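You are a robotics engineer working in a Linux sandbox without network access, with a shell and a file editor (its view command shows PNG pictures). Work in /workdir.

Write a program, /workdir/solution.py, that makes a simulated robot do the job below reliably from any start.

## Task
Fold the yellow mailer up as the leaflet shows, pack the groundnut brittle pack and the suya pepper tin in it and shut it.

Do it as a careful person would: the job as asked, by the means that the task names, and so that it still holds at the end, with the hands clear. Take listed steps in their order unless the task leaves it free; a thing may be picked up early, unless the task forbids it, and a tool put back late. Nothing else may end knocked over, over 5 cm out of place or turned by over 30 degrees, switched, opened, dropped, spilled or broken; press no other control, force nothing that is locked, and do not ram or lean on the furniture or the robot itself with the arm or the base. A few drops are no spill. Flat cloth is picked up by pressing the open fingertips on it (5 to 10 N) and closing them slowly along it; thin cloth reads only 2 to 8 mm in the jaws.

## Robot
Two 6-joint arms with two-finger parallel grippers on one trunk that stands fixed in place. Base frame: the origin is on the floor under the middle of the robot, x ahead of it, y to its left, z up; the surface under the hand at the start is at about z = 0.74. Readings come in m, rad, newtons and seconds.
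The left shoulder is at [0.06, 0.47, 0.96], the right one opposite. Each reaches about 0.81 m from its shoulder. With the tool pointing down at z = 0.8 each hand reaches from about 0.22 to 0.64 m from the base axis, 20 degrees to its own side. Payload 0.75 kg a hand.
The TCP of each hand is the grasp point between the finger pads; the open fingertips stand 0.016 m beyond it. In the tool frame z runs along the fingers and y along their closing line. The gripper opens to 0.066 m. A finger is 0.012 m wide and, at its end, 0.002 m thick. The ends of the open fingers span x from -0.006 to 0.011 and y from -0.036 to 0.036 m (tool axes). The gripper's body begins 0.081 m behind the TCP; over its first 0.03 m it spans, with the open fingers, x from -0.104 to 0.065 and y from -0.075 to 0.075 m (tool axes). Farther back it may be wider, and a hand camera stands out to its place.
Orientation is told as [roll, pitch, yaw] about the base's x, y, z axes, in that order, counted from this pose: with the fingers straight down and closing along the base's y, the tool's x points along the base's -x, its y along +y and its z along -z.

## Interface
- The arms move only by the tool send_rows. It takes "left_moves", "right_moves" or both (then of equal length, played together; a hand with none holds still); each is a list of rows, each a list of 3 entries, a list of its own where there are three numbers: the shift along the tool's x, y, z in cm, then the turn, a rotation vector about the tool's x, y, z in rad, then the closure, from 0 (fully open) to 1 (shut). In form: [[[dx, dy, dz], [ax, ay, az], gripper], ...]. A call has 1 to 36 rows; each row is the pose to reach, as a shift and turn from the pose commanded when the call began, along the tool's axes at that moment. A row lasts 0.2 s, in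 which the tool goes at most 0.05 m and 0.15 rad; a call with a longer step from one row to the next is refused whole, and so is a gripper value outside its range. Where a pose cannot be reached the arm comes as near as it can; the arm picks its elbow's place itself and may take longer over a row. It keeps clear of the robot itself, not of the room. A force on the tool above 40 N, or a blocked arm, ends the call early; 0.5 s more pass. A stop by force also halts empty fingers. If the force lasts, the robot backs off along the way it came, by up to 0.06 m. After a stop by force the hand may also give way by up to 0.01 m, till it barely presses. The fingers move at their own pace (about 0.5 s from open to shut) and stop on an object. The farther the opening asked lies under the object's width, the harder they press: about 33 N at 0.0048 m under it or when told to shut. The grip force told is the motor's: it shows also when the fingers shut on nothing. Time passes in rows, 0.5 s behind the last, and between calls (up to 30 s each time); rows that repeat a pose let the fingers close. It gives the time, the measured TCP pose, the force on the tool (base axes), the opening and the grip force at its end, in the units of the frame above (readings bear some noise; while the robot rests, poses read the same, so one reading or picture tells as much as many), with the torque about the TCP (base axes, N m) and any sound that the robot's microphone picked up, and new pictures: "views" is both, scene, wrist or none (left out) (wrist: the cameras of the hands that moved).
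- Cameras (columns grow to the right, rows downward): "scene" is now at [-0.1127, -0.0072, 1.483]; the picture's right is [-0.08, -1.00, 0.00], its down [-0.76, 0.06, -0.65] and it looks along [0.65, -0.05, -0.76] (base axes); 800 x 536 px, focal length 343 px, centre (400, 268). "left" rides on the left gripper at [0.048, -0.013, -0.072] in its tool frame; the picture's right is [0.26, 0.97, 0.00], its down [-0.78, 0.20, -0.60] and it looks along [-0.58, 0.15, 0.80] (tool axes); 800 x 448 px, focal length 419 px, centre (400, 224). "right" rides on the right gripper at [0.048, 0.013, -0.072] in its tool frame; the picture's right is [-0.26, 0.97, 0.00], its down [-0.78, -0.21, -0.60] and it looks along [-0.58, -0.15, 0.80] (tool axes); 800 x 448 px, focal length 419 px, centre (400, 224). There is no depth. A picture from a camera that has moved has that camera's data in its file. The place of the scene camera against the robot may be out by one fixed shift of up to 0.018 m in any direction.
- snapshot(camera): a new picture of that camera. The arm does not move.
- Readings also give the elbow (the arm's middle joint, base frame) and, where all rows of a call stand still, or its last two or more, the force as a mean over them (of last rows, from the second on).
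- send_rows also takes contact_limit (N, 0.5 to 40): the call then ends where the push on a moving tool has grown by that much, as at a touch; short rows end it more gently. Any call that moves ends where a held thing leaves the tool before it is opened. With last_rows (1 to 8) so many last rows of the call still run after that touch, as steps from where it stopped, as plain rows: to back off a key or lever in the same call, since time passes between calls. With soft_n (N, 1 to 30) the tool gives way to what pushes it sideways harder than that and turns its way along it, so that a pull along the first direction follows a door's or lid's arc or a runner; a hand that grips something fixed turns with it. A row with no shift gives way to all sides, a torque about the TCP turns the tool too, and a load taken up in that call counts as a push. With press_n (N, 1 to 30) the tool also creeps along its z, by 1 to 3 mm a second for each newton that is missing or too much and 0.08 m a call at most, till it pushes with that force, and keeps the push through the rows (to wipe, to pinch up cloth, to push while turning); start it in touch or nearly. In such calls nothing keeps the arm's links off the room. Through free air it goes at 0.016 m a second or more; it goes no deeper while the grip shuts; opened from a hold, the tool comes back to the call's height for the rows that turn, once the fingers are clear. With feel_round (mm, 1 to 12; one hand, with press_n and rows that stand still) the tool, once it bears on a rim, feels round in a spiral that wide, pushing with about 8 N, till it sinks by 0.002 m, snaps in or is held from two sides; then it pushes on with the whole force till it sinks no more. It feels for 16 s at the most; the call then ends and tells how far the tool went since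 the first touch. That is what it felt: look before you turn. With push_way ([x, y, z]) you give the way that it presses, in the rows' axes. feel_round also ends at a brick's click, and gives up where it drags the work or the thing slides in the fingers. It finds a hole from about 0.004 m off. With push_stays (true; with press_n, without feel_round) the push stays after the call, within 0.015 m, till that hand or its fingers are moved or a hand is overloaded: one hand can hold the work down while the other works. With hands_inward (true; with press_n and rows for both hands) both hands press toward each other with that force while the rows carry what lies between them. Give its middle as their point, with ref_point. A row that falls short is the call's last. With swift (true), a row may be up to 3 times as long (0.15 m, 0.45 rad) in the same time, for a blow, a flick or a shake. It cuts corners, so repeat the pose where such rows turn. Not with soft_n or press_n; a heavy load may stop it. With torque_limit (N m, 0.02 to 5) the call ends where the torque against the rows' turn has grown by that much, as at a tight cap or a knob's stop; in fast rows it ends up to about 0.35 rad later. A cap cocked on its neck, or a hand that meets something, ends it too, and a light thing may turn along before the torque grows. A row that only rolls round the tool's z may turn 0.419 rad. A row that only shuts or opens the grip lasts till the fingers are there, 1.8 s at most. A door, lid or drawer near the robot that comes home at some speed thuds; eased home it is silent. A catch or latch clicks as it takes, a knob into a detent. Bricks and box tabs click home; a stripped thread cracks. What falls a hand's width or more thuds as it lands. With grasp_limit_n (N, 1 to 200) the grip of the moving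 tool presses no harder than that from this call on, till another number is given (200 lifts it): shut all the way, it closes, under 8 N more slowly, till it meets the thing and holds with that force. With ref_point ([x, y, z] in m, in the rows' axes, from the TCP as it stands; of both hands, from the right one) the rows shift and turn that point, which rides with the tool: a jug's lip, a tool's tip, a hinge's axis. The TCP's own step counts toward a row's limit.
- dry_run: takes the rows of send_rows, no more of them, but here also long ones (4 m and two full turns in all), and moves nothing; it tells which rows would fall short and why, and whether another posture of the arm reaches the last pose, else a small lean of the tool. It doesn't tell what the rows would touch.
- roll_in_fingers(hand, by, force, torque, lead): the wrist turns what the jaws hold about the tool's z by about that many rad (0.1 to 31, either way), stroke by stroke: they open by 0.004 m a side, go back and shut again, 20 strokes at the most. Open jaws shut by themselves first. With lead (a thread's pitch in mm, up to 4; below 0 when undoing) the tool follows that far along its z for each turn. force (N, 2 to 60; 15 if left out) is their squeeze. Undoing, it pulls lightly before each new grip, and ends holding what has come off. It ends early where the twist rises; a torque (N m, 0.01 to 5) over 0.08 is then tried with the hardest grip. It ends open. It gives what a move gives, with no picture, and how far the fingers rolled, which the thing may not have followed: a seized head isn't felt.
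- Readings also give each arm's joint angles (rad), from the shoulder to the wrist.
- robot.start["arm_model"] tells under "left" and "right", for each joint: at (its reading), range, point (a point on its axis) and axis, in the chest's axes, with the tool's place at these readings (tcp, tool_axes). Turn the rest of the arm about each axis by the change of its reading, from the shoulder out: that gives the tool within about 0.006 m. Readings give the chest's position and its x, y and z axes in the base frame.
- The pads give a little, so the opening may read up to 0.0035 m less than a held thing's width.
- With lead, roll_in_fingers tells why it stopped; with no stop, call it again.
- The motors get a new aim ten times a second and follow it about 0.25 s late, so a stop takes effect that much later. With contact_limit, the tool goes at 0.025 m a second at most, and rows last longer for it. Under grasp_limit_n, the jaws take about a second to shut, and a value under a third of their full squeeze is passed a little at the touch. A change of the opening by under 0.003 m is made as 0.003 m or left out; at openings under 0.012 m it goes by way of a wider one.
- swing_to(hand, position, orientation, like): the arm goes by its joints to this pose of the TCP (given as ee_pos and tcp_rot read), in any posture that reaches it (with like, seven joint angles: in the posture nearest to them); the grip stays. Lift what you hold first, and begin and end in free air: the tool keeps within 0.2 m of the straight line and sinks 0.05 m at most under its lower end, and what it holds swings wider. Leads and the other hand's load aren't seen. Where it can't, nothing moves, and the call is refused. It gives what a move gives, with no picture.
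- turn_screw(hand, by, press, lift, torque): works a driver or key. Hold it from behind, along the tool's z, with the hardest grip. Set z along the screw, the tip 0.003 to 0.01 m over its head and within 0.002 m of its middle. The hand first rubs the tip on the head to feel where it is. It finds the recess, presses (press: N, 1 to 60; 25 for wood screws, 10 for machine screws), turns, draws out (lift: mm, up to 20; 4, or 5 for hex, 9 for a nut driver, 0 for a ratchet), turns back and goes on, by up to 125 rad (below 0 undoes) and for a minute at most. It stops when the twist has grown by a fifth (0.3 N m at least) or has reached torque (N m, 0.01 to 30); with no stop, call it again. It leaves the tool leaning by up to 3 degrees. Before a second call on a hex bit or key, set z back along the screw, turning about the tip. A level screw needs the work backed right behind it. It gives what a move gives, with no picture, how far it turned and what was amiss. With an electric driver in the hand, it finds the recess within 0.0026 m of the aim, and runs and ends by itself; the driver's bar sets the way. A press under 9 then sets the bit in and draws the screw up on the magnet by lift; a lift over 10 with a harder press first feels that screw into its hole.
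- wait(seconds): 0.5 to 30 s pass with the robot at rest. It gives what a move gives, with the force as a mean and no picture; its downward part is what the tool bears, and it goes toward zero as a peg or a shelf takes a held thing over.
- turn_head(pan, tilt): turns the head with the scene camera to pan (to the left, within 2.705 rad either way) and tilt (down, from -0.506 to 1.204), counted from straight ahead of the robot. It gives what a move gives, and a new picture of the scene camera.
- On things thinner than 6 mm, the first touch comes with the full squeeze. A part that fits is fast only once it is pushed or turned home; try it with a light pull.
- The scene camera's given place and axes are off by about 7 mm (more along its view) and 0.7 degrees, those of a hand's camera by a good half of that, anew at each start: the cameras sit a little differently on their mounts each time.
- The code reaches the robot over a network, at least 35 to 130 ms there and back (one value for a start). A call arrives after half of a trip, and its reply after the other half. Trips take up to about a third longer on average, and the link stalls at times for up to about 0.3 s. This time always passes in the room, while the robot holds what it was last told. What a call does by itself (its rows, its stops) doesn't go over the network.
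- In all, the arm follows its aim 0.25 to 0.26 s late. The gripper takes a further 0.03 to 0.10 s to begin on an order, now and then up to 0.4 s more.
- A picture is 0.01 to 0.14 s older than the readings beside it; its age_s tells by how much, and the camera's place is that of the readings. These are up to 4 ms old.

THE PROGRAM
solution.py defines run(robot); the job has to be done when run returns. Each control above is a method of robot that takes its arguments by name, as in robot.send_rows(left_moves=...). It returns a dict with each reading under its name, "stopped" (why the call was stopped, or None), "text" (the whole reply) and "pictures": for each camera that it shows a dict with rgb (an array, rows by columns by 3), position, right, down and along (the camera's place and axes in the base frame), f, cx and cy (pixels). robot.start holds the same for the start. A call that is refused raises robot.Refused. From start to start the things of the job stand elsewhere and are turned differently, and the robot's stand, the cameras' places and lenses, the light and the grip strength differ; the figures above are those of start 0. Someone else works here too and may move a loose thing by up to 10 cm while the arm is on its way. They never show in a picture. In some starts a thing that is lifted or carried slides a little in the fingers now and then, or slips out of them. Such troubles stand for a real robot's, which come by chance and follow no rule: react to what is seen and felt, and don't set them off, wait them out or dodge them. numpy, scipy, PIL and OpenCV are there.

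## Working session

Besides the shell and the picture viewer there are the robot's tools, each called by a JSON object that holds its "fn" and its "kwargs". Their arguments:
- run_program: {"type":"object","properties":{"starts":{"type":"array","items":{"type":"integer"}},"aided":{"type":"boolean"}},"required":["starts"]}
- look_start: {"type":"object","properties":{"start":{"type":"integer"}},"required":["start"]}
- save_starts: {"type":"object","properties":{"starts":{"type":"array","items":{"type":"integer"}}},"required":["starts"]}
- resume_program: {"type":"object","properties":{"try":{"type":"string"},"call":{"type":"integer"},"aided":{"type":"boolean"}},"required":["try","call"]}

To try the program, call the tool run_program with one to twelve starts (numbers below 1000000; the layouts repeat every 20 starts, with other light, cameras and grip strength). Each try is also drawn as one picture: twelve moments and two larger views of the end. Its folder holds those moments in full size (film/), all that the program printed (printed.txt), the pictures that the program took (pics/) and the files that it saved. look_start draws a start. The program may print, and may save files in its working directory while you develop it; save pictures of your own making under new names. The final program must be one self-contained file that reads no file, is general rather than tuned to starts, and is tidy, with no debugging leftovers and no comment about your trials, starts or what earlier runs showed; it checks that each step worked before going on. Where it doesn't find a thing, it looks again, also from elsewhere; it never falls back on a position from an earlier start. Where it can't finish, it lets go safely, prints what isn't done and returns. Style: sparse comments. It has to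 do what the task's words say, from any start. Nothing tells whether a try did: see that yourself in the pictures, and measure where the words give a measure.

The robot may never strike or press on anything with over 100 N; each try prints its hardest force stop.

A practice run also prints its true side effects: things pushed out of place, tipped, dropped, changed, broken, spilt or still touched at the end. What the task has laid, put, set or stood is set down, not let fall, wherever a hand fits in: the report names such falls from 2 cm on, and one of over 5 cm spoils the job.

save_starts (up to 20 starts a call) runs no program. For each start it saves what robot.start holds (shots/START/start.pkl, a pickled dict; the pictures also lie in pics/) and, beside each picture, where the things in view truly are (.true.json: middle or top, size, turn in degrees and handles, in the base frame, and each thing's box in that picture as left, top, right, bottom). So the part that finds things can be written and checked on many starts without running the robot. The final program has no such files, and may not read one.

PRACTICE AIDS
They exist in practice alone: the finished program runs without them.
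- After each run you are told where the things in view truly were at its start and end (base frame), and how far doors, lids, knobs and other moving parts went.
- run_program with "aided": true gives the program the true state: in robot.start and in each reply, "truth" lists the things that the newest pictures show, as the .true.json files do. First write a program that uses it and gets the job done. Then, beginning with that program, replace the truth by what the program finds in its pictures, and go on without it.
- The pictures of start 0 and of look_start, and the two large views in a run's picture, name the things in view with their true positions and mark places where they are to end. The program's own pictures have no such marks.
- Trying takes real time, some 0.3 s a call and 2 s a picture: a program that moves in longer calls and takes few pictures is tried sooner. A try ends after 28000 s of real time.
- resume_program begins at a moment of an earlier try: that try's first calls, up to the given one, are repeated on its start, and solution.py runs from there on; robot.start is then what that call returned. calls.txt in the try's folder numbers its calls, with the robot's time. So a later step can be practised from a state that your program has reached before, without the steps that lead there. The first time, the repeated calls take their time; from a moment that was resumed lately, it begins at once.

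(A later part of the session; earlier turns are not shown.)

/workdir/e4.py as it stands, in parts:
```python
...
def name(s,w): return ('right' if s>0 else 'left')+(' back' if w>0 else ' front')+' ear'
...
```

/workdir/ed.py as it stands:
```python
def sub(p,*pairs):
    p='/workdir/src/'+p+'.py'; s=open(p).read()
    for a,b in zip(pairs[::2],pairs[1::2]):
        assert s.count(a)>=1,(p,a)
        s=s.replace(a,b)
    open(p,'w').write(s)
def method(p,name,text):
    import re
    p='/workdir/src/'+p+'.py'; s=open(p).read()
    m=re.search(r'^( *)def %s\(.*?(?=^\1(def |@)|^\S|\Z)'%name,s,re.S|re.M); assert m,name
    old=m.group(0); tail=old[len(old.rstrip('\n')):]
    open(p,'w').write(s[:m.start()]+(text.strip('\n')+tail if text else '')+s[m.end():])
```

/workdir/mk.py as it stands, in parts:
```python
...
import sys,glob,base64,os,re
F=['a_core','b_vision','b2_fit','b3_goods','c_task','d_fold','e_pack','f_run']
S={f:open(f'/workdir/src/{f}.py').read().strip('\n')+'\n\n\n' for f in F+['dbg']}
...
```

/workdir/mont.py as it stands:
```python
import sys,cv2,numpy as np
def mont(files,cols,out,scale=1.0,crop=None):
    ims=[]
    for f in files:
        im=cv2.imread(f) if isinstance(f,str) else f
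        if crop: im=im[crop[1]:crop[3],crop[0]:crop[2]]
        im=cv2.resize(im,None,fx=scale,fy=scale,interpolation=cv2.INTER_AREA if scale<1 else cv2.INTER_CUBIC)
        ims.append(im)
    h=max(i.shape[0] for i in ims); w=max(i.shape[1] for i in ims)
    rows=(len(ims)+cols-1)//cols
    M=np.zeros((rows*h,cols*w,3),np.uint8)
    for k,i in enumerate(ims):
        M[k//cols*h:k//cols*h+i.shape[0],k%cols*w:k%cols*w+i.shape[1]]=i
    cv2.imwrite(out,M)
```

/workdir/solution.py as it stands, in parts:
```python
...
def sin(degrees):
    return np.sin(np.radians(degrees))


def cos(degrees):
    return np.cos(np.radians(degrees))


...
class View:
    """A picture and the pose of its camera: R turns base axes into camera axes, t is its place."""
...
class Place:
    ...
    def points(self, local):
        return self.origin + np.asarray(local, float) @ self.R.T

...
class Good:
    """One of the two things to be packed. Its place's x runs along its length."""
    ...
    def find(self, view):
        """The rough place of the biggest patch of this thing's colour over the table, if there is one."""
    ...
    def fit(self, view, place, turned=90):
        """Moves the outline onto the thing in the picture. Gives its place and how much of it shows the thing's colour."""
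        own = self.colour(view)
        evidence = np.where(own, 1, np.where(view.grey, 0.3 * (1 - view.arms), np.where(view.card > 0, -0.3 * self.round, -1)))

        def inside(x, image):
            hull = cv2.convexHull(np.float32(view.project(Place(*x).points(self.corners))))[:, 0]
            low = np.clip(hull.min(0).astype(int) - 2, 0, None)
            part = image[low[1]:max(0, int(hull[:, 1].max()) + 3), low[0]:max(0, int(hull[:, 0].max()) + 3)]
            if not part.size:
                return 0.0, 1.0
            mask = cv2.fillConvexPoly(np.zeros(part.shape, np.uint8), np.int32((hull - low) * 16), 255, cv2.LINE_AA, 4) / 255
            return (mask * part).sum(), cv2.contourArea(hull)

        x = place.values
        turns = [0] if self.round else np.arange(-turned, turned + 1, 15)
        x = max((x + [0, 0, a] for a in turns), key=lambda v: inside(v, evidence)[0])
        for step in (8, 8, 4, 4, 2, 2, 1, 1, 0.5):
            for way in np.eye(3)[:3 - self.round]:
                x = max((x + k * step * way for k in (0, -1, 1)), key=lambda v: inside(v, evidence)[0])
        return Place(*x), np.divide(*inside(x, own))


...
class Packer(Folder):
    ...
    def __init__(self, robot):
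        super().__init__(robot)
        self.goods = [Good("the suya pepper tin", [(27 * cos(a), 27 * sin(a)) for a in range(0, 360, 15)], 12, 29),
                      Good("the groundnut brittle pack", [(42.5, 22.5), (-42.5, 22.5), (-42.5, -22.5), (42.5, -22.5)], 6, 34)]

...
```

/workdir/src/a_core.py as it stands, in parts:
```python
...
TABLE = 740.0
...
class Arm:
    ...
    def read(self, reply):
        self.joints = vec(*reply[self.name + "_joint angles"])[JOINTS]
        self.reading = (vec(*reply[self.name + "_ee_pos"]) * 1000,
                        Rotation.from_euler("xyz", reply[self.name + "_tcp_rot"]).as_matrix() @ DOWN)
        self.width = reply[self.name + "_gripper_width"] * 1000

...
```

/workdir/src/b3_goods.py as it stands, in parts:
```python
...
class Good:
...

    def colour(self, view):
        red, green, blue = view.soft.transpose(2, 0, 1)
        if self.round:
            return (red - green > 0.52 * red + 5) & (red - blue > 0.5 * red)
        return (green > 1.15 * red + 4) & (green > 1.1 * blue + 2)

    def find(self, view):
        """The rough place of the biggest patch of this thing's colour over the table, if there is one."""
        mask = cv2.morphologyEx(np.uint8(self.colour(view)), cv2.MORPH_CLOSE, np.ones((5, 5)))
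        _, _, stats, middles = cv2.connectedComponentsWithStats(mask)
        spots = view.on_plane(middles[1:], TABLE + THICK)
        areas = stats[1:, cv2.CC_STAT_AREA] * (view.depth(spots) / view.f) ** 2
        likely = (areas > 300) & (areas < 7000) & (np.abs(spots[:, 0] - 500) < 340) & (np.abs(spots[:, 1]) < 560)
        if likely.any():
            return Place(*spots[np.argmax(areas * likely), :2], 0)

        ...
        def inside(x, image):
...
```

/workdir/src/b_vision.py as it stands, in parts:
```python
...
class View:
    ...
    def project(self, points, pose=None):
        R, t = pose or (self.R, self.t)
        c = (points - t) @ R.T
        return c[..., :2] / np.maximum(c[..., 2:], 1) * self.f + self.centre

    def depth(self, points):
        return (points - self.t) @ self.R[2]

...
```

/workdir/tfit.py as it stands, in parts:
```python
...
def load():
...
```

View /workdir/m1.png

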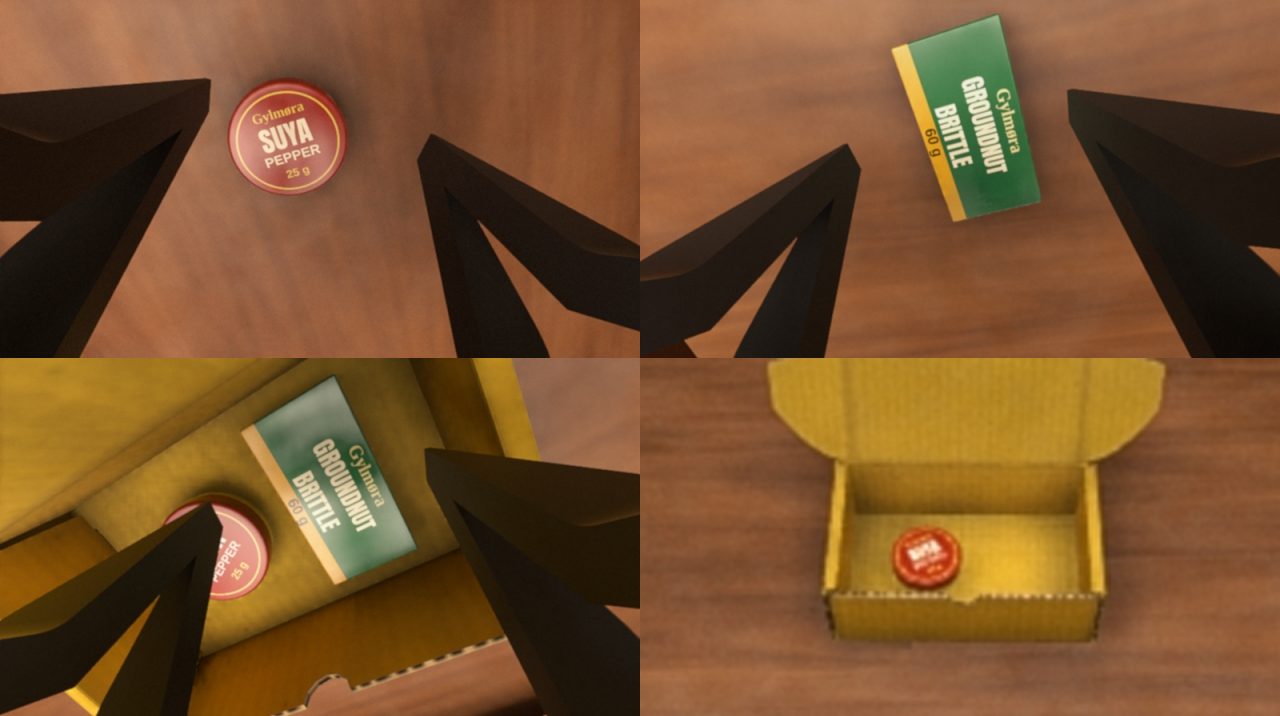

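```bash
cd /workdir; grep -h "wrist  tin\|wrist pack" runs/0[45]*/log.txt runs/06*/log.txt | cut -c1-100 | sort | uniq | head -50; cat > g1.py <<'EOF'
import glob,cv2,numpy as np,re,json
for R in sorted(glob.glob('runs/05[0-2]*'))+['runs/061_start0']:
    try: L=open(R+'/log.txt').read()
    except: continue
    if 'wrist ' not in L: continue
    print(R,[f.split('/')[-1] for f in sorted(glob.glob(R+'/pics/*_left.png')+glob.glob(R+'/pics/*_right.png'))][14:22])
EOF
python3 g1.py; cat runs/061_start0/pics/278_left.json | head -c 900; ls runs/061_start0/pics | head
```

```text
  wrist  tin [399. 452.   0.] share 0.18 d(-5.3 -0.2 0) z0 tilt0
  wrist  tin [430. 197.   0.] share 0.10 d(0.4 -2.4 0) z0 tilt0
  wrist  tin [469. 269.   0.] share 0.18 d(3.0 -3.4 0) z0 tilt0
  wrist  tin [470. 270.   0.] share 0.13 d(2.9 -2.9 0) z0 tilt0
  wrist  tin [484. 270.   0.] share 0.11 d(1.2 -3.3 0) z0 tilt0
  wrist  tin [484. 271.   0.] share 0.11 d(0.8 -3.1 0) z0 tilt0
  wrist  tin [518. 238.   0.] share 0.13 d(1.9 -6.2 0) z0 tilt0
  wrist  tin [563. 242.   0.] share 0.31 d(-3.1 1.0 0) z0 tilt0
  wrist  tin [564. 242.   0.] share 0.33 d(-2.6 0.7 0) z0 tilt0
  wrist pack [ 397. -455.    6.] share 0.62 d(1.5 2.3 0) z0 tilt0
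  wrist pack [ 426. -398.    6.] share 0.58 d(1.1 2.1 0) z0 tilt0
  wrist pack [ 426. -398.    6.] share 0.58 d(1.4 2.2 0) z0 tilt0
  wrist pack [ 441. -317.  -48.] share 0.63 d(-0.9 4.7 -0) z0 tilt0
  wrist pack [ 459. -303.   18.] share 0.27 d(-14.3 24.5 27) z0 tilt0
  wrist pack [ 465. -348.   -8.] share 0.46 d(-1.8 1.2 -0) z0 tilt0
  wrist pack [ 472. -293.   38.] share 0.62 d(-1.3 0.3 -0) z0 tilt0
  wrist pack [ 473. -293.   38.] share 0.63 d(-1.0 0.4 0) z0 tilt0
  wrist pack [ 610. -171.  -92.] share 0.75 d(1.3 4.1 0) z0 tilt0
  wrist pack [ 610. -172.  -92.] share 0.75 d(1.1 3.9 0) z0 tilt0
  wrist pack [367. -39.   2.] share 0.21 d(-3.6 -4.6 3) z3 tilt0
  wrist pack [367. -40.   2.] share 0.23 d(-3.1 -4.9 3) z3 tilt0
  wrist pack [368. -40.  -2.] share 0.20 d(-2.4 -5.6 -1) z3 tilt0
runs/051_start0 ['012_left.png', '012_right.png', '020_left.png', '034_right.png']
runs/051_start10 ['013_left.png', '013_right.png', '021_left.png', '035_right.png']
runs/051_start4 ['012_left.png', '012_right.png', '020_left.png', '034_right.png']
runs/051_start6 ['012_left.png', '012_right.png', '020_left.png', '034_right.png']
runs/052_start0 ['013_left.png', '013_right.png', '021_left.png', '035_right.png', '060_left.png', '067_right.png', '071_right.png', '081_right.png']
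runs/052_start12 ['012_left.png', '012_right.png', '020_left.png', '034_right.png', '045_right.png', '064_left.png', '071_right.png', '081_left.png']
runs/052_start4 ['013_left.png', '013_right.png', '021_left.png', '035_right.png', '054_left.png', '061_right.png', '071_left.png', '083_left.png']
runs/052_start6 ['012_left.png', '012_right.png', '020_left.png', '034_right.png', '058_right.png', '065_left.png', '075_right.png', '087_right.png']
runs/061_start0 []
{"position": [0.4231, 0.4952, 0.9026], "right": [0.9564, -0.2868, 0.0557], "down": [-0.2833, -0.8638, 0.4167], "along": [-0.0714, -0.4143, -0.9073], "f": 418.8, "cx": 400.0, "cy": 224.0, "age_s": 0.046}243_scene.json
243_scene.png
250_scene.json
250_scene.png
251_right.json
251_right.png
251_scene.json
251_scene.png
258_scene.json
258_scene.png
```

```bash
cd /workdir; cat > g1.py <<'EOF'
import glob,cv2,numpy as np
from mont import *
F=[]
for s in (0,4,6,12,10):
    R='runs/052_start%d/pics/'%s if s!=10 else 'runs/051_start10/pics/'
    fs=sorted(glob.glob(R+'*_left.png')+glob.glob(R+'*_right.png'))
    F+=fs[16:18]
F+=['runs/061_start0/pics/278_left.png','runs/061_start0/pics/298_right.png']
ims=[]
for f in F:
    im=cv2.imread(f)[:320,160:640]; b,g,r=cv2.GaussianBlur(im.astype(np.float32),(0,0),1).transpose(2,0,1)
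    h=np.degrees(np.arctan2(1.732*(g-b),2*r-g-b))
    ims+=[im,cv2.applyColorMap(np.uint8(np.clip((h+10)/70*255,0,255)),cv2.COLORMAP_JET)]
mont(ims,6,'m1.png',0.55)
EOF
python3 g1.py
```

```text
(no output)
```

View /workdir/m1.png

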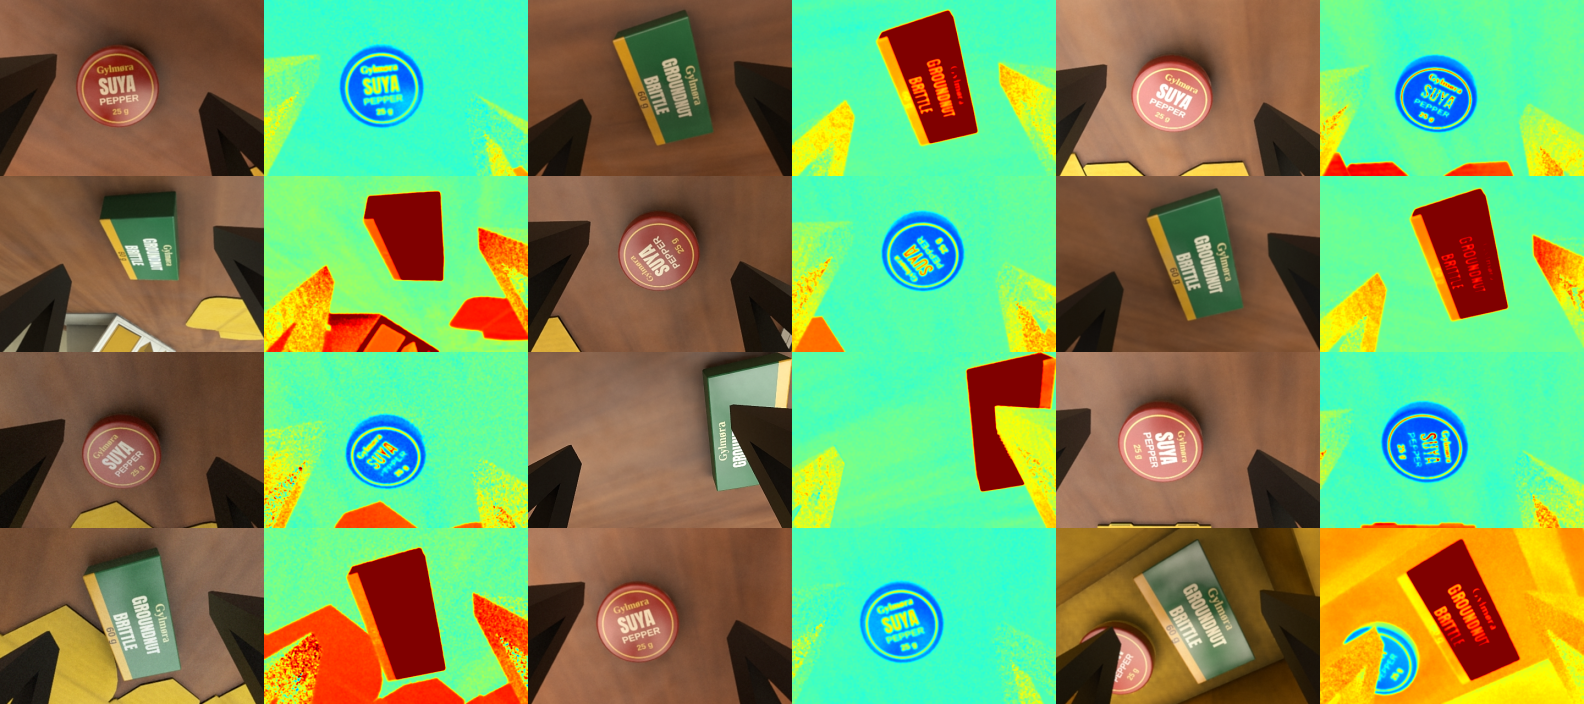

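```bash
cd /workdir; cat > e1.py <<'EOF'
from ed import *
method('b3_goods','colour','''
    def colour(self, view):
        """The pixels that show this thing's green, or a red that is redder than the table."""
        red, green, blue = view.soft.transpose(2, 0, 1)
        if self.round:
            hue, warm = (green - blue) / np.maximum(red - blue, 1), red - blue > 0.2 * red + 6
            spots = np.stack(np.meshgrid(np.arange(220, 700, 8), np.arange(-500, 500, 8), TABLE), -1).reshape(-1, 3)
            pixels = view.project(spots[view.depth(spots) > 20])
            column, row = pixels[view.inside(pixels)].astype(int).T
            table = hue[row, column][warm[row, column]]
            own = warm & (hue < np.median(np.r_[table, 0.35]) - 0.12 - 0.1 * (view.zoom == 1) * 0)
        else:
            own = (green > 1.06 * red + 3) & (green > blue + 2)
        return cv2.morphologyEx(np.uint8(own), cv2.MORPH_CLOSE, np.ones((2 * view.zoom + 3,) * 2)) > 0
''')
sub('b3_goods','''        mask = cv2.morphologyEx(np.uint8(self.colour(view)), cv2.MORPH_CLOSE, np.ones((5, 5)))
        _, _, stats, middles = cv2.connectedComponentsWithStats(mask)''','''        _, _, stats, middles = cv2.connectedComponentsWithStats(np.uint8(self.colour(view)))''')
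EOF
cp src/b3_goods.py b3_old.py; python3 e1.py; ls shots | tr '\n' ' '; ls shots/0 shots/0/pics; python3 -c "
import json;print(json.dumps(json.load(open('shots/0/pics/000_scene.true.json')))[:700])"; ls *.py | tr '\n' ' '
```

```text
0 1 10 11 12 13 14 15 16 17 18 19 2 3 4 5 6 7 8 9 shots/0:
pics
start.pkl

shots/0/pics:
000_left.json
000_left.png
000_left.true.json
000_right.json
000_right.png
000_right.true.json
000_scene.json
000_scene.png
000_scene.true.json
{"time_s": 0.0, "things": [{"name": "yellow mailer", "centre": [0.38, -0.142, 0.741], "size": [0.196, 0.118, 0.003], "yaw": -28.0, "tilt": 0, "foot_top_z": [0.74, 0.743], "box": [404, 273, 473, 348]}, {"name": "groundnut brittle pack", "centre": [0.423, -0.402, 0.749], "size": [0.085, 0.045, 0.019], "yaw": 6.0, "tilt": 0, "foot_top_z": [0.74, 0.759], "box": [520, 271, 551, 302]}, {"name": "yellow mailer inside", "top": [0.382, -0.139, 0.743], "size": [0.152, 0.091], "yaw": -28.0}, {"name": "suya pepper tin", "centre": [0.564, 0.239, 0.749], "size": [0.054, 0.054, 0.019], "yaw": -50.0, "tilt": 0, "foot_top_z": [0.74, 0.759], "box": [286, 252, 307, 271]}, {"name": "yellow mailer front wall", "
b3_old.py build.py cal2.py core1.py e1.py e2.py e3.py e4.py ed.py exp.py fing.py g1.py kin.py lib.py mk.py mock.py mont.py o1.py o2.py o3.py opt.py p1.py rect.py sh.py solution.py stiff.py stiff2.py sweep.py sweep2.py t1.py t2.py t3.py t4.py t5.py tcal.py tfit.py tref.py tz.py x1.py 
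```

```bash
cd /workdir; python3 mk.py final >/dev/null; cp solution.py fin.py; cat > g2.py <<'EOF'
import glob,json,pickle,sys
from fin import *
from mont import mont
def pic(f):
    d=json.load(open(f[:-3]+'json')); d['rgb']=cv2.imread(f)[...,::-1].copy(); return d
G=[Good("the suya pepper tin", [(27 * cos(a), 27 * sin(a)) for a in range(0, 360, 15)], 12, 29),Good("the groundnut brittle pack", [(42.5, 22.5), (-42.5, 22.5), (-42.5, -22.5), (42.5, -22.5)], 6, 34)]
for s in range(20):
    v=View(pic(f'shots/{s}/pics/000_scene.png')); T={t['name']:t for t in json.load(open(f'shots/{s}/pics/000_scene.true.json'))['things']}
    o='%2d '%s; ds=[]
    for g in G:
        r=g.find(v); t=T.get(g.name[4:])
        if not r or not t: o+=' none %s %s'%(bool(r),bool(t)); continue
        p,sh=g.fit(v,r); d=p.values-[t['centre'][0]*1000,t['centre'][1]*1000,t['yaw']]
        o+='| d(%5.1f %5.1f %3.0f) %.2f '%(d[0],d[1],0 if g.round else (d[2]+90)%180-90,sh)
    print(o)
ims=[]
F=[]
for s in (0,4,6,12,10):
    R='runs/052_start%d/pics/'%s if s!=10 else 'runs/051_start10/pics/'
    F+=list(zip(sorted(glob.glob(R+'*_left.png')+glob.glob(R+'*_right.png'))[16:18],G))
F+=[('runs/061_start0/pics/278_left.png',G[0]),('runs/061_start0/pics/298_right.png',G[1]),('runs/061_start0/pics/298_right.png',G[0])]
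F+=[('runs/061_start0/pics/%s_scene.png'%n,g) for n,g in (('296',G[0]),('296',G[1]),('323',G[1]))]
for f,g in F:
    v=View(pic(f),None,1 if 'scene' in f else 3); r=g.find(v); im=np.ascontiguousarray(v.rgb[...,::-1]).copy(); im[g.colour(v)]//=2
    k=1
    if 'scene' in f: k=5; im=cv2.resize(im,None,fx=5,fy=5)
    if r:
        p,sh=g.fit(v,r); cv2.polylines(im,[np.int32((cv2.convexHull(np.float32(v.project(p.points(g.corners))))+.5)*k)],1,(255,255,0),2); print(f,p.values.round(),'%.2f'%sh)
    ims.append(im[:320,160:640] if k==1 else im[1250:1570,1760:2240])
mont(ims,4,'m1.png',0.7)
EOF
python3 g2.py
```

```text
 0 | d(  1.6   0.0   0) 0.66 | d(  1.3 -10.9  -1) 0.67 
 1 | d( 10.8  -5.6   0) 0.87 | d(  9.7  -8.5  -0) 0.49 
 2 | d( -5.2 -16.6   0) 0.77 | d(  1.5 -22.0   0) 0.41 
 3 | d(  5.9 -11.2   0) 0.83 | d(  3.6 -16.5  -2) 0.66 
 4 | d( -6.6   0.0   0) 0.82 | d(-10.2   3.1  -0) 0.77 
 5 | d( -1.7 -10.3   0) 0.82 | d(-10.9  -2.4   3) 0.74 
 6 | d( 12.2   8.7   0) 0.94 | d(  6.1  -4.5  -2) 0.76 
 7 | d(  3.1  -9.8   0) 0.73 | d(  8.2 -11.6   0) 0.70 
 8 | d( 19.3  -4.4   0) 0.71 | d( 11.7  -1.8   3) 0.43 
 9 | d( -2.1   3.9   0) 0.88 | d(  2.3   1.8  -2) 0.71 
10 | d(-36.5 -13.1   0) 0.92 | d(-31.4  -9.8  -1) 0.75 
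11 | d( -2.6  22.6   0) 0.85 | d( -6.6  20.4   3) 0.52 
12 | d(  9.2   0.6   0) 0.84 | d(  8.5  15.2  -2) 0.70 
13 | d( 15.5   9.6   0) 0.82 | d( 17.1   2.5  -1) 0.51 
14 | d( 14.2  -6.6   0) 0.97 | d(  8.3  -3.0  -1) 0.49 
15 | d( -7.4   3.4   0) 0.59 | d( -9.7   5.4   0) 0.71 
16 | d(  1.2  29.5   0) 0.87 | d(  0.2  23.0   0) 0.72 
17 | d(  0.4  -3.6   0) 0.82 | d(  1.0  -4.5   0) 0.50 
18 | d( -8.9  -8.6   0) 0.80 | d(-10.4  -1.6   3) 0.53 
19 | d(-14.4  -0.2   0) 0.73 | d(-10.9   3.2  -4) 0.55 
runs/052_start0/pics/021_left.png [564. 238.   0.] 0.84
runs/052_start0/pics/035_right.png [ 424. -403.    8.] 0.67
runs/052_start4/pics/021_left.png [584.  81.   0.] 0.36
runs/052_start4/pics/035_right.png [ 581. -208.  -88.] 0.42
runs/052_start6/pics/020_left.png [275. 262.   0.] 0.22
runs/052_start6/pics/034_right.png [ 474. -287.   40.] 0.72
runs/052_start12/pics/020_left.png [288. 153.   0.] 0.16
runs/052_start12/pics/034_right.png [ 474. -328.   -8.] 0.55
runs/051_start10/pics/021_left.png [415. 194.   0.] 0.97
runs/051_start10/pics/035_right.png [ 438. -327.  -44.] 0.86
runs/061_start0/pics/278_left.png [403. 451.   0.] 0.83
runs/061_start0/pics/298_right.png [370. -46.   1.] 0.42
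runs/061_start0/pics/298_right.png [213. -63.   0.] 0.82
runs/061_start0/pics/296_scene.png [353.  17.   0.] 0.29
runs/061_start0/pics/296_scene.png [370. -48.   0.] 0.54
runs/061_start0/pics/323_scene.png [370. -45.   0.] 0.57
```

View /workdir/m1.png

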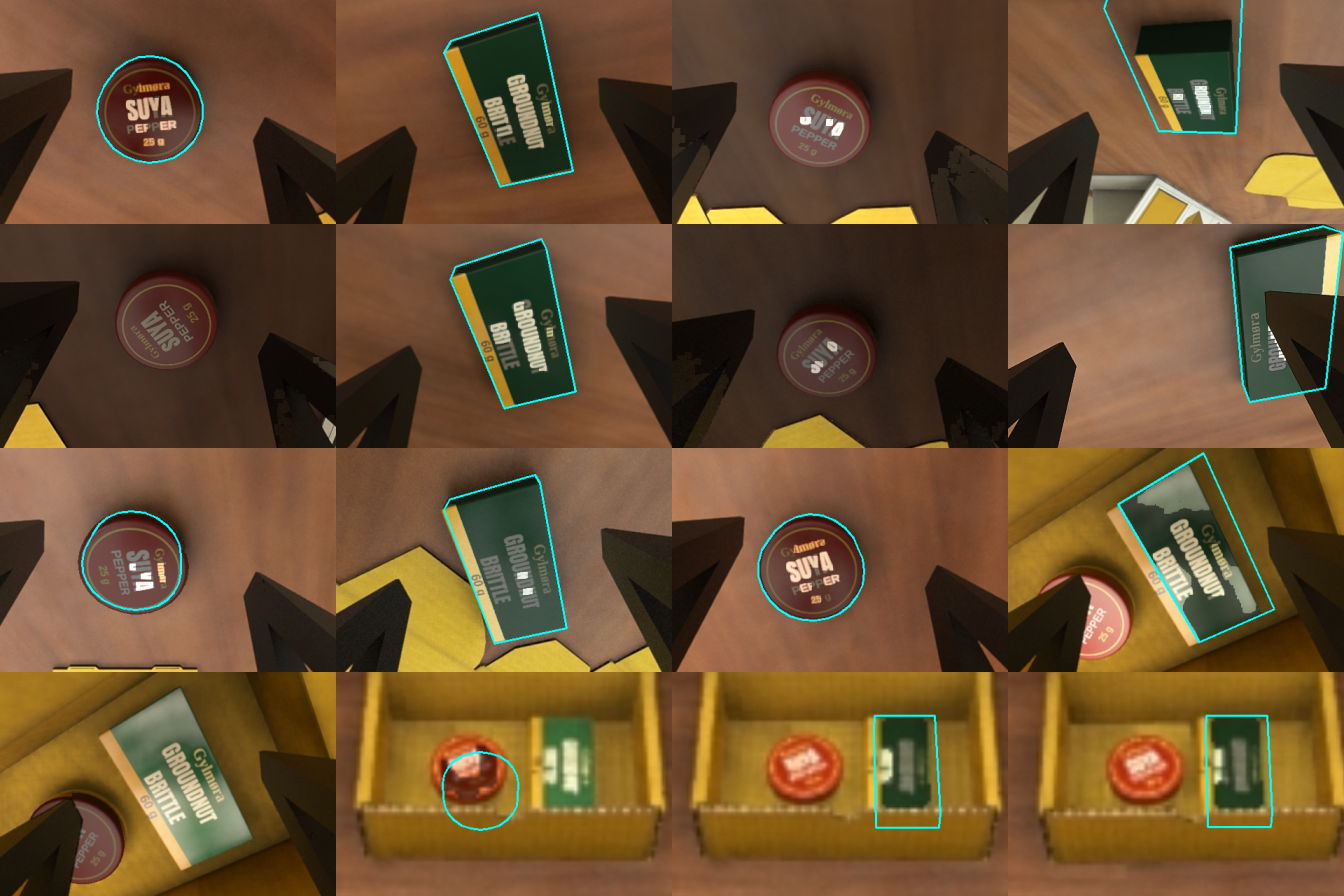

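```bash
cd /workdir; cat > e1.py <<'EOF'
from ed import *
method('b3_goods','colour','''
    def colour(self, view, ground):
        """The pixels that show this thing's green, or a red that is redder than what lies at the ground points."""
        red, green, blue = view.soft.transpose(2, 0, 1)
        if self.round:
            hue, warm = (green - blue) / np.maximum(red - blue, 1), red - blue > 0.2 * red + 6
            pixels = view.project(ground[view.depth(ground) > 20])
            column, row = pixels[view.inside(pixels)].astype(int).T
            own = warm & (hue < 0.8 * np.percentile(np.r_[hue[row, column][warm[row, column]], 0.35], 35) - 0.05)
        else:
            own = (green > 1.05 * red + 2) & (green > blue + 2)
        return cv2.morphologyEx(np.uint8(own), cv2.MORPH_CLOSE, np.ones((2 * view.zoom + 3,) * 2)) > 0
''')
sub('b3_goods','''        _, _, stats, middles = cv2.connectedComponentsWithStats(np.uint8(self.colour(view)))''',
'''        table = np.stack(np.meshgrid(np.arange(220, 700, 8), np.arange(-500, 500, 8), TABLE), -1).reshape(-1, 3)
        column, row = np.clip(view.project(table), 0, np.array(view.card.shape[::-1]) - 1).astype(int).T
        _, _, stats, middles = cv2.connectedComponentsWithStats(np.uint8(self.colour(view, table[view.card[row, column] < 0])))''',
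'''        own = self.colour(view)''','''        own = self.colour(view, place.points([(48 * cos(a), 48 * sin(a), 0) for a in range(0, 360, 6)]))''')
EOF
python3 e1.py; python3 mk.py final >/dev/null; cp solution.py fin.py; sed -i 's/im\[g.colour(v)\]\/\/=2/im[g.colour(v,r.points([(48*cos(a),48*sin(a),0) for a in range(0,360,6)]))]\/\/=2/' g2.py; python3 g2.py
```

```text
 0 | d( -8.6  -5.0   0) 0.56 | d(  1.1 -10.7  -0) 0.69 
 1 | d(  7.8 -10.3   0) 0.60 | d(  9.7  -8.7   0) 0.56 
 2 | d( -8.3 -19.4   0) 0.56 | d(  1.6 -21.8   1) 0.46 
 3 | d(  9.7 -10.5   0) 0.58 | d(  2.3 -16.4  -3) 0.66 
 4 | d( -4.4   0.8   0) 0.68 | d(-10.1   3.1  -0) 0.77 
 5 | d( -1.1 -10.1   0) 0.70 | d(-10.4  -2.5   3) 0.75 
 6 | d( 12.0   8.3   0) 0.76 | d(  6.2  -4.1  -2) 0.77 
 7 | d( -3.9 -14.8   0) 0.61 | d(  8.6 -11.4   0) 0.72 
 8 | d( 24.1  -1.8   0) 0.61 | d( 12.2  -3.1   2) 0.48 
 9 | d( -4.1   1.6   0) 0.70 | d(  2.7   1.7  -1) 0.73 
10 | d(-36.9 -13.9   0) 0.83 | d(-30.9 -10.2  -2) 0.76 
11 | d( -2.7  22.8   0) 0.79 | d( -6.7  20.3   3) 0.53 
12 | d( 16.1   2.7   0) 0.65 | d(  9.1  15.2  -2) 0.70 
13 | d( 18.4  10.0   0) 0.68 | d( 17.3   2.3  -0) 0.52 
14 | d(  9.7  -8.0   0) 0.67 | d(  8.0  -2.2   0) 0.51 
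15 | d( -7.6   2.5   0) 0.50 | d(-10.4   5.5   0) 0.73 
16 | d(  1.4  29.7   0) 0.74 | d(  0.9  22.7  -0) 0.73 
17 | d(  3.5  -3.1   0) 0.60 | d(  0.7  -4.5   0) 0.52 
18 | d(-14.9 -14.2   0) 0.59 | d(-10.4  -2.5   2) 0.53 
19 | d(-13.1  -1.0   0) 0.55 | d(-10.8   4.1  -2) 0.56 
runs/052_start0/pics/021_left.png [564. 238.   0.] 0.81
runs/052_start0/pics/035_right.png [ 424. -403.    9.] 0.69
runs/052_start4/pics/021_left.png [467. 274.   0.] 0.96
runs/052_start4/pics/035_right.png [ 581. -208.  -88.] 0.44
runs/052_start6/pics/020_left.png [471. 277.   0.] 0.86
runs/052_start6/pics/034_right.png [ 474. -287.   40.] 0.74
runs/052_start12/pics/020_left.png [510. 243.   0.] 0.94
runs/052_start12/pics/034_right.png [ 474. -328.   -8.] 0.57
runs/051_start10/pics/021_left.png [414. 194.   0.] 0.96
runs/051_start10/pics/035_right.png [ 438. -327.  -44.] 0.87
runs/061_start0/pics/278_left.png [403. 451.   0.] 0.80
runs/061_start0/pics/298_right.png [370. -45.   1.] 0.49
runs/061_start0/pics/298_right.png [369.  28.   0.] 0.51Traceback (most recent call last):
  File "/workdir/g2.py", line 24, in <module>
    v=View(pic(f),None,1 if 'scene' in f else 3); r=g.find(v); im=np.ascontiguousarray(v.rgb[...,::-1]).copy(); im[g.colour(v,r.points([(48*cos(a),48*sin(a),0) for a in range(0,360,6)]))]//=2
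                                                                                                                              ^^^^^^^^
AttributeError: 'NoneType' object has no attribute 'points'
```

View /workdir/m1.png

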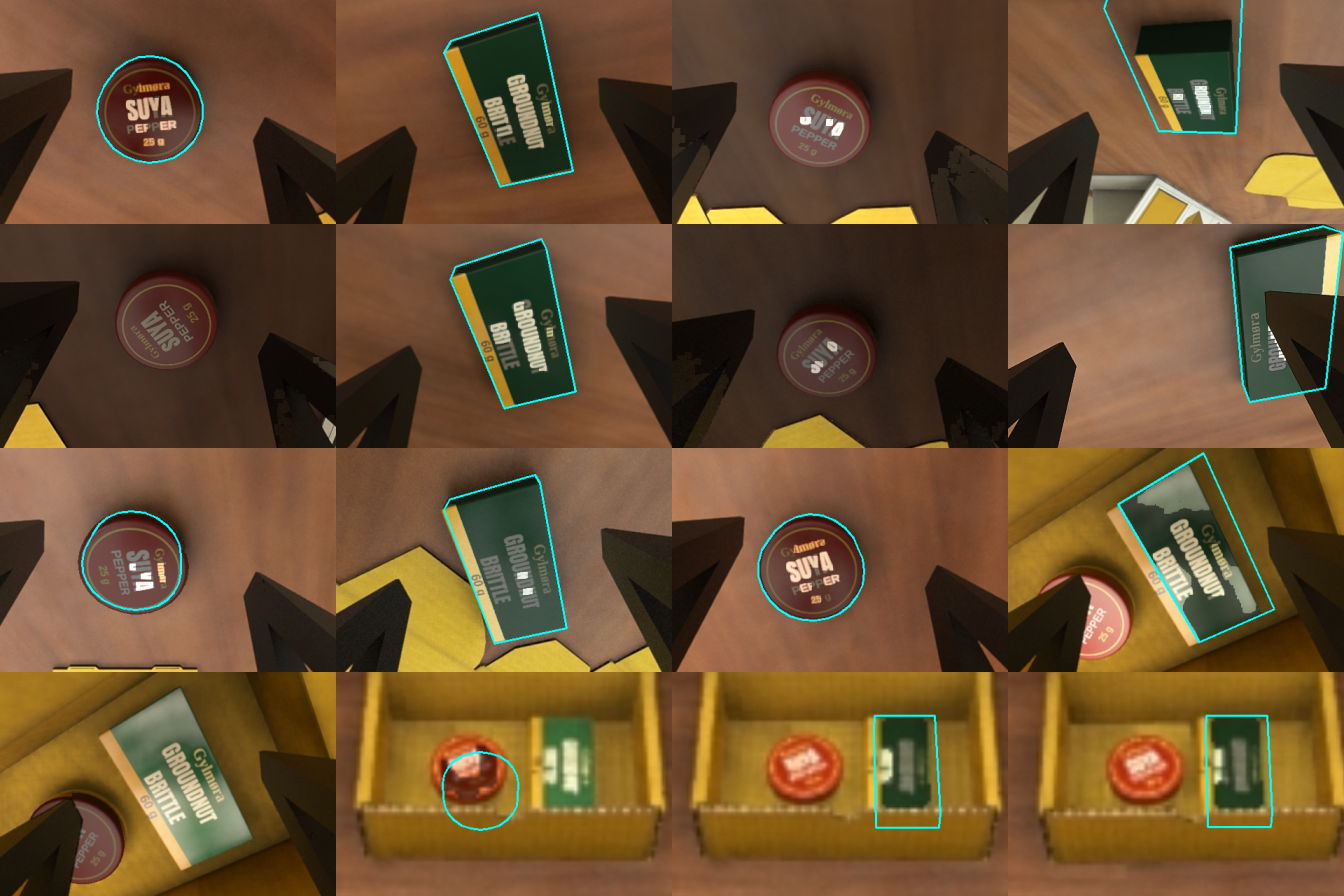

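```bash
cd /workdir; cat > e1.py <<'EOF'
from ed import *
method('b3_goods','colour','''
    def colour(self, view, ground):
        """The pixels that show this thing's green, or a red that is redder than what lies at the ground points."""
        red, green, blue = view.soft.transpose(2, 0, 1)
        own = (green > 1.05 * red + 2) & (green > blue + 2)
        if self.round:
            warm = red - blue > 0.2 * red + 6
            pixels = view.project(ground[view.depth(ground) > 20])
            column, row = pixels[view.inside(pixels)].astype(int).T
            hue, pallor = (green - blue) / np.maximum(red - blue, 1), (green + 5) / (red + 1)
            usual = lambda image, default: np.percentile(np.r_[image[row, column][warm[row, column]], default], 35)
            own = warm & ((hue < 0.8 * usual(hue, 0.35) - 0.05) | (pallor < 0.8 * usual(pallor, 0.65)))
        return cv2.morphologyEx(np.uint8(own), cv2.MORPH_CLOSE, np.ones((2 * view.zoom + 3,) * 2)) > 0
''')
EOF
python3 e1.py; python3 mk.py final >/dev/null; cp solution.py fin.py; rm m1.png; python3 g2.py
```

```text
 0 | d( -0.4  -1.8   0) 0.84 | d(  1.1 -10.7  -0) 0.69 
 1 | d(  8.3  -7.1   0) 0.79 | d(  9.7  -8.7   0) 0.56 
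 2 | d( -6.4 -17.6   0) 0.75 | d(  1.6 -21.8   1) 0.46 
 3 | d(  5.5 -11.3   0) 0.88 | d(  2.3 -16.4  -3) 0.66 
 4 | d( -6.1  -0.3   0) 0.88 | d(-10.1   3.1  -0) 0.77 
 5 | d( -1.7 -10.4   0) 0.81 | d(-10.4  -2.5   3) 0.75 
 6 | d( 12.4   8.9   0) 1.01 | d(  6.2  -4.1  -2) 0.77 
 7 | d( -0.7 -12.4   0) 0.81 | d(  8.6 -11.4   0) 0.72 
 8 | d( 22.2  -1.6   0) 0.79 | d( 12.2  -3.1   2) 0.48 
 9 | d( -4.0   2.5   0) 0.80 | d(  2.7   1.7  -1) 0.73 
10 | d(-38.5 -14.4   0) 0.89 | d(-30.9 -10.2  -2) 0.76 
11 | d( -3.0  25.1   0) 0.91 | d( -6.7  20.3   3) 0.53 
12 | d( 14.2   2.6   0) 0.83 | d(  9.1  15.2  -2) 0.70 
13 | d( 15.3   8.7   0) 0.88 | d( 17.3   2.3  -0) 0.52 
14 | d( 10.0  -8.3   0) 0.74 | d(  8.0  -2.2   0) 0.51 
15 | d( -9.0   2.8   0) 0.56 | d(-10.4   5.5   0) 0.73 
16 | d(  1.1  29.5   0) 0.81 | d(  0.9  22.7  -0) 0.73 
17 | d(  2.6  -2.6   0) 0.84 | d(  0.7  -4.5   0) 0.52 
18 | d( -9.0  -9.1   0) 0.89 | d(-10.4  -2.5   2) 0.53 
19 | d(-14.2   2.3   0) 0.77 | d(-10.8   4.1  -2) 0.56 
runs/052_start0/pics/021_left.png [564. 238.   0.] 0.85
runs/052_start0/pics/035_right.png [ 424. -403.    9.] 0.69
runs/052_start4/pics/021_left.png [467. 274.   0.] 0.97
runs/052_start4/pics/035_right.png [ 581. -208.  -88.] 0.44
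runs/052_start6/pics/020_left.png [471. 277.   0.] 0.87
runs/052_start6/pics/034_right.png [ 474. -287.   40.] 0.74
runs/052_start12/pics/020_left.png [510. 243.   0.] 0.95
runs/052_start12/pics/034_right.png [ 474. -328.   -8.] 0.57
runs/051_start10/pics/021_left.png [416. 194.   0.] 0.96
runs/051_start10/pics/035_right.png [ 438. -327.  -44.] 0.87
runs/061_start0/pics/278_left.png [403. 451.   0.] 0.82
runs/061_start0/pics/298_right.png [370. -45.   1.] 0.49
runs/061_start0/pics/298_right.png [369.  28.   0.] 0.53
runs/061_start0/pics/296_scene.png [366.  27.   0.] 0.88
runs/061_start0/pics/296_scene.png [370. -47.   0.] 0.56
runs/061_start0/pics/323_scene.png [370. -44.   0.] 0.58
```

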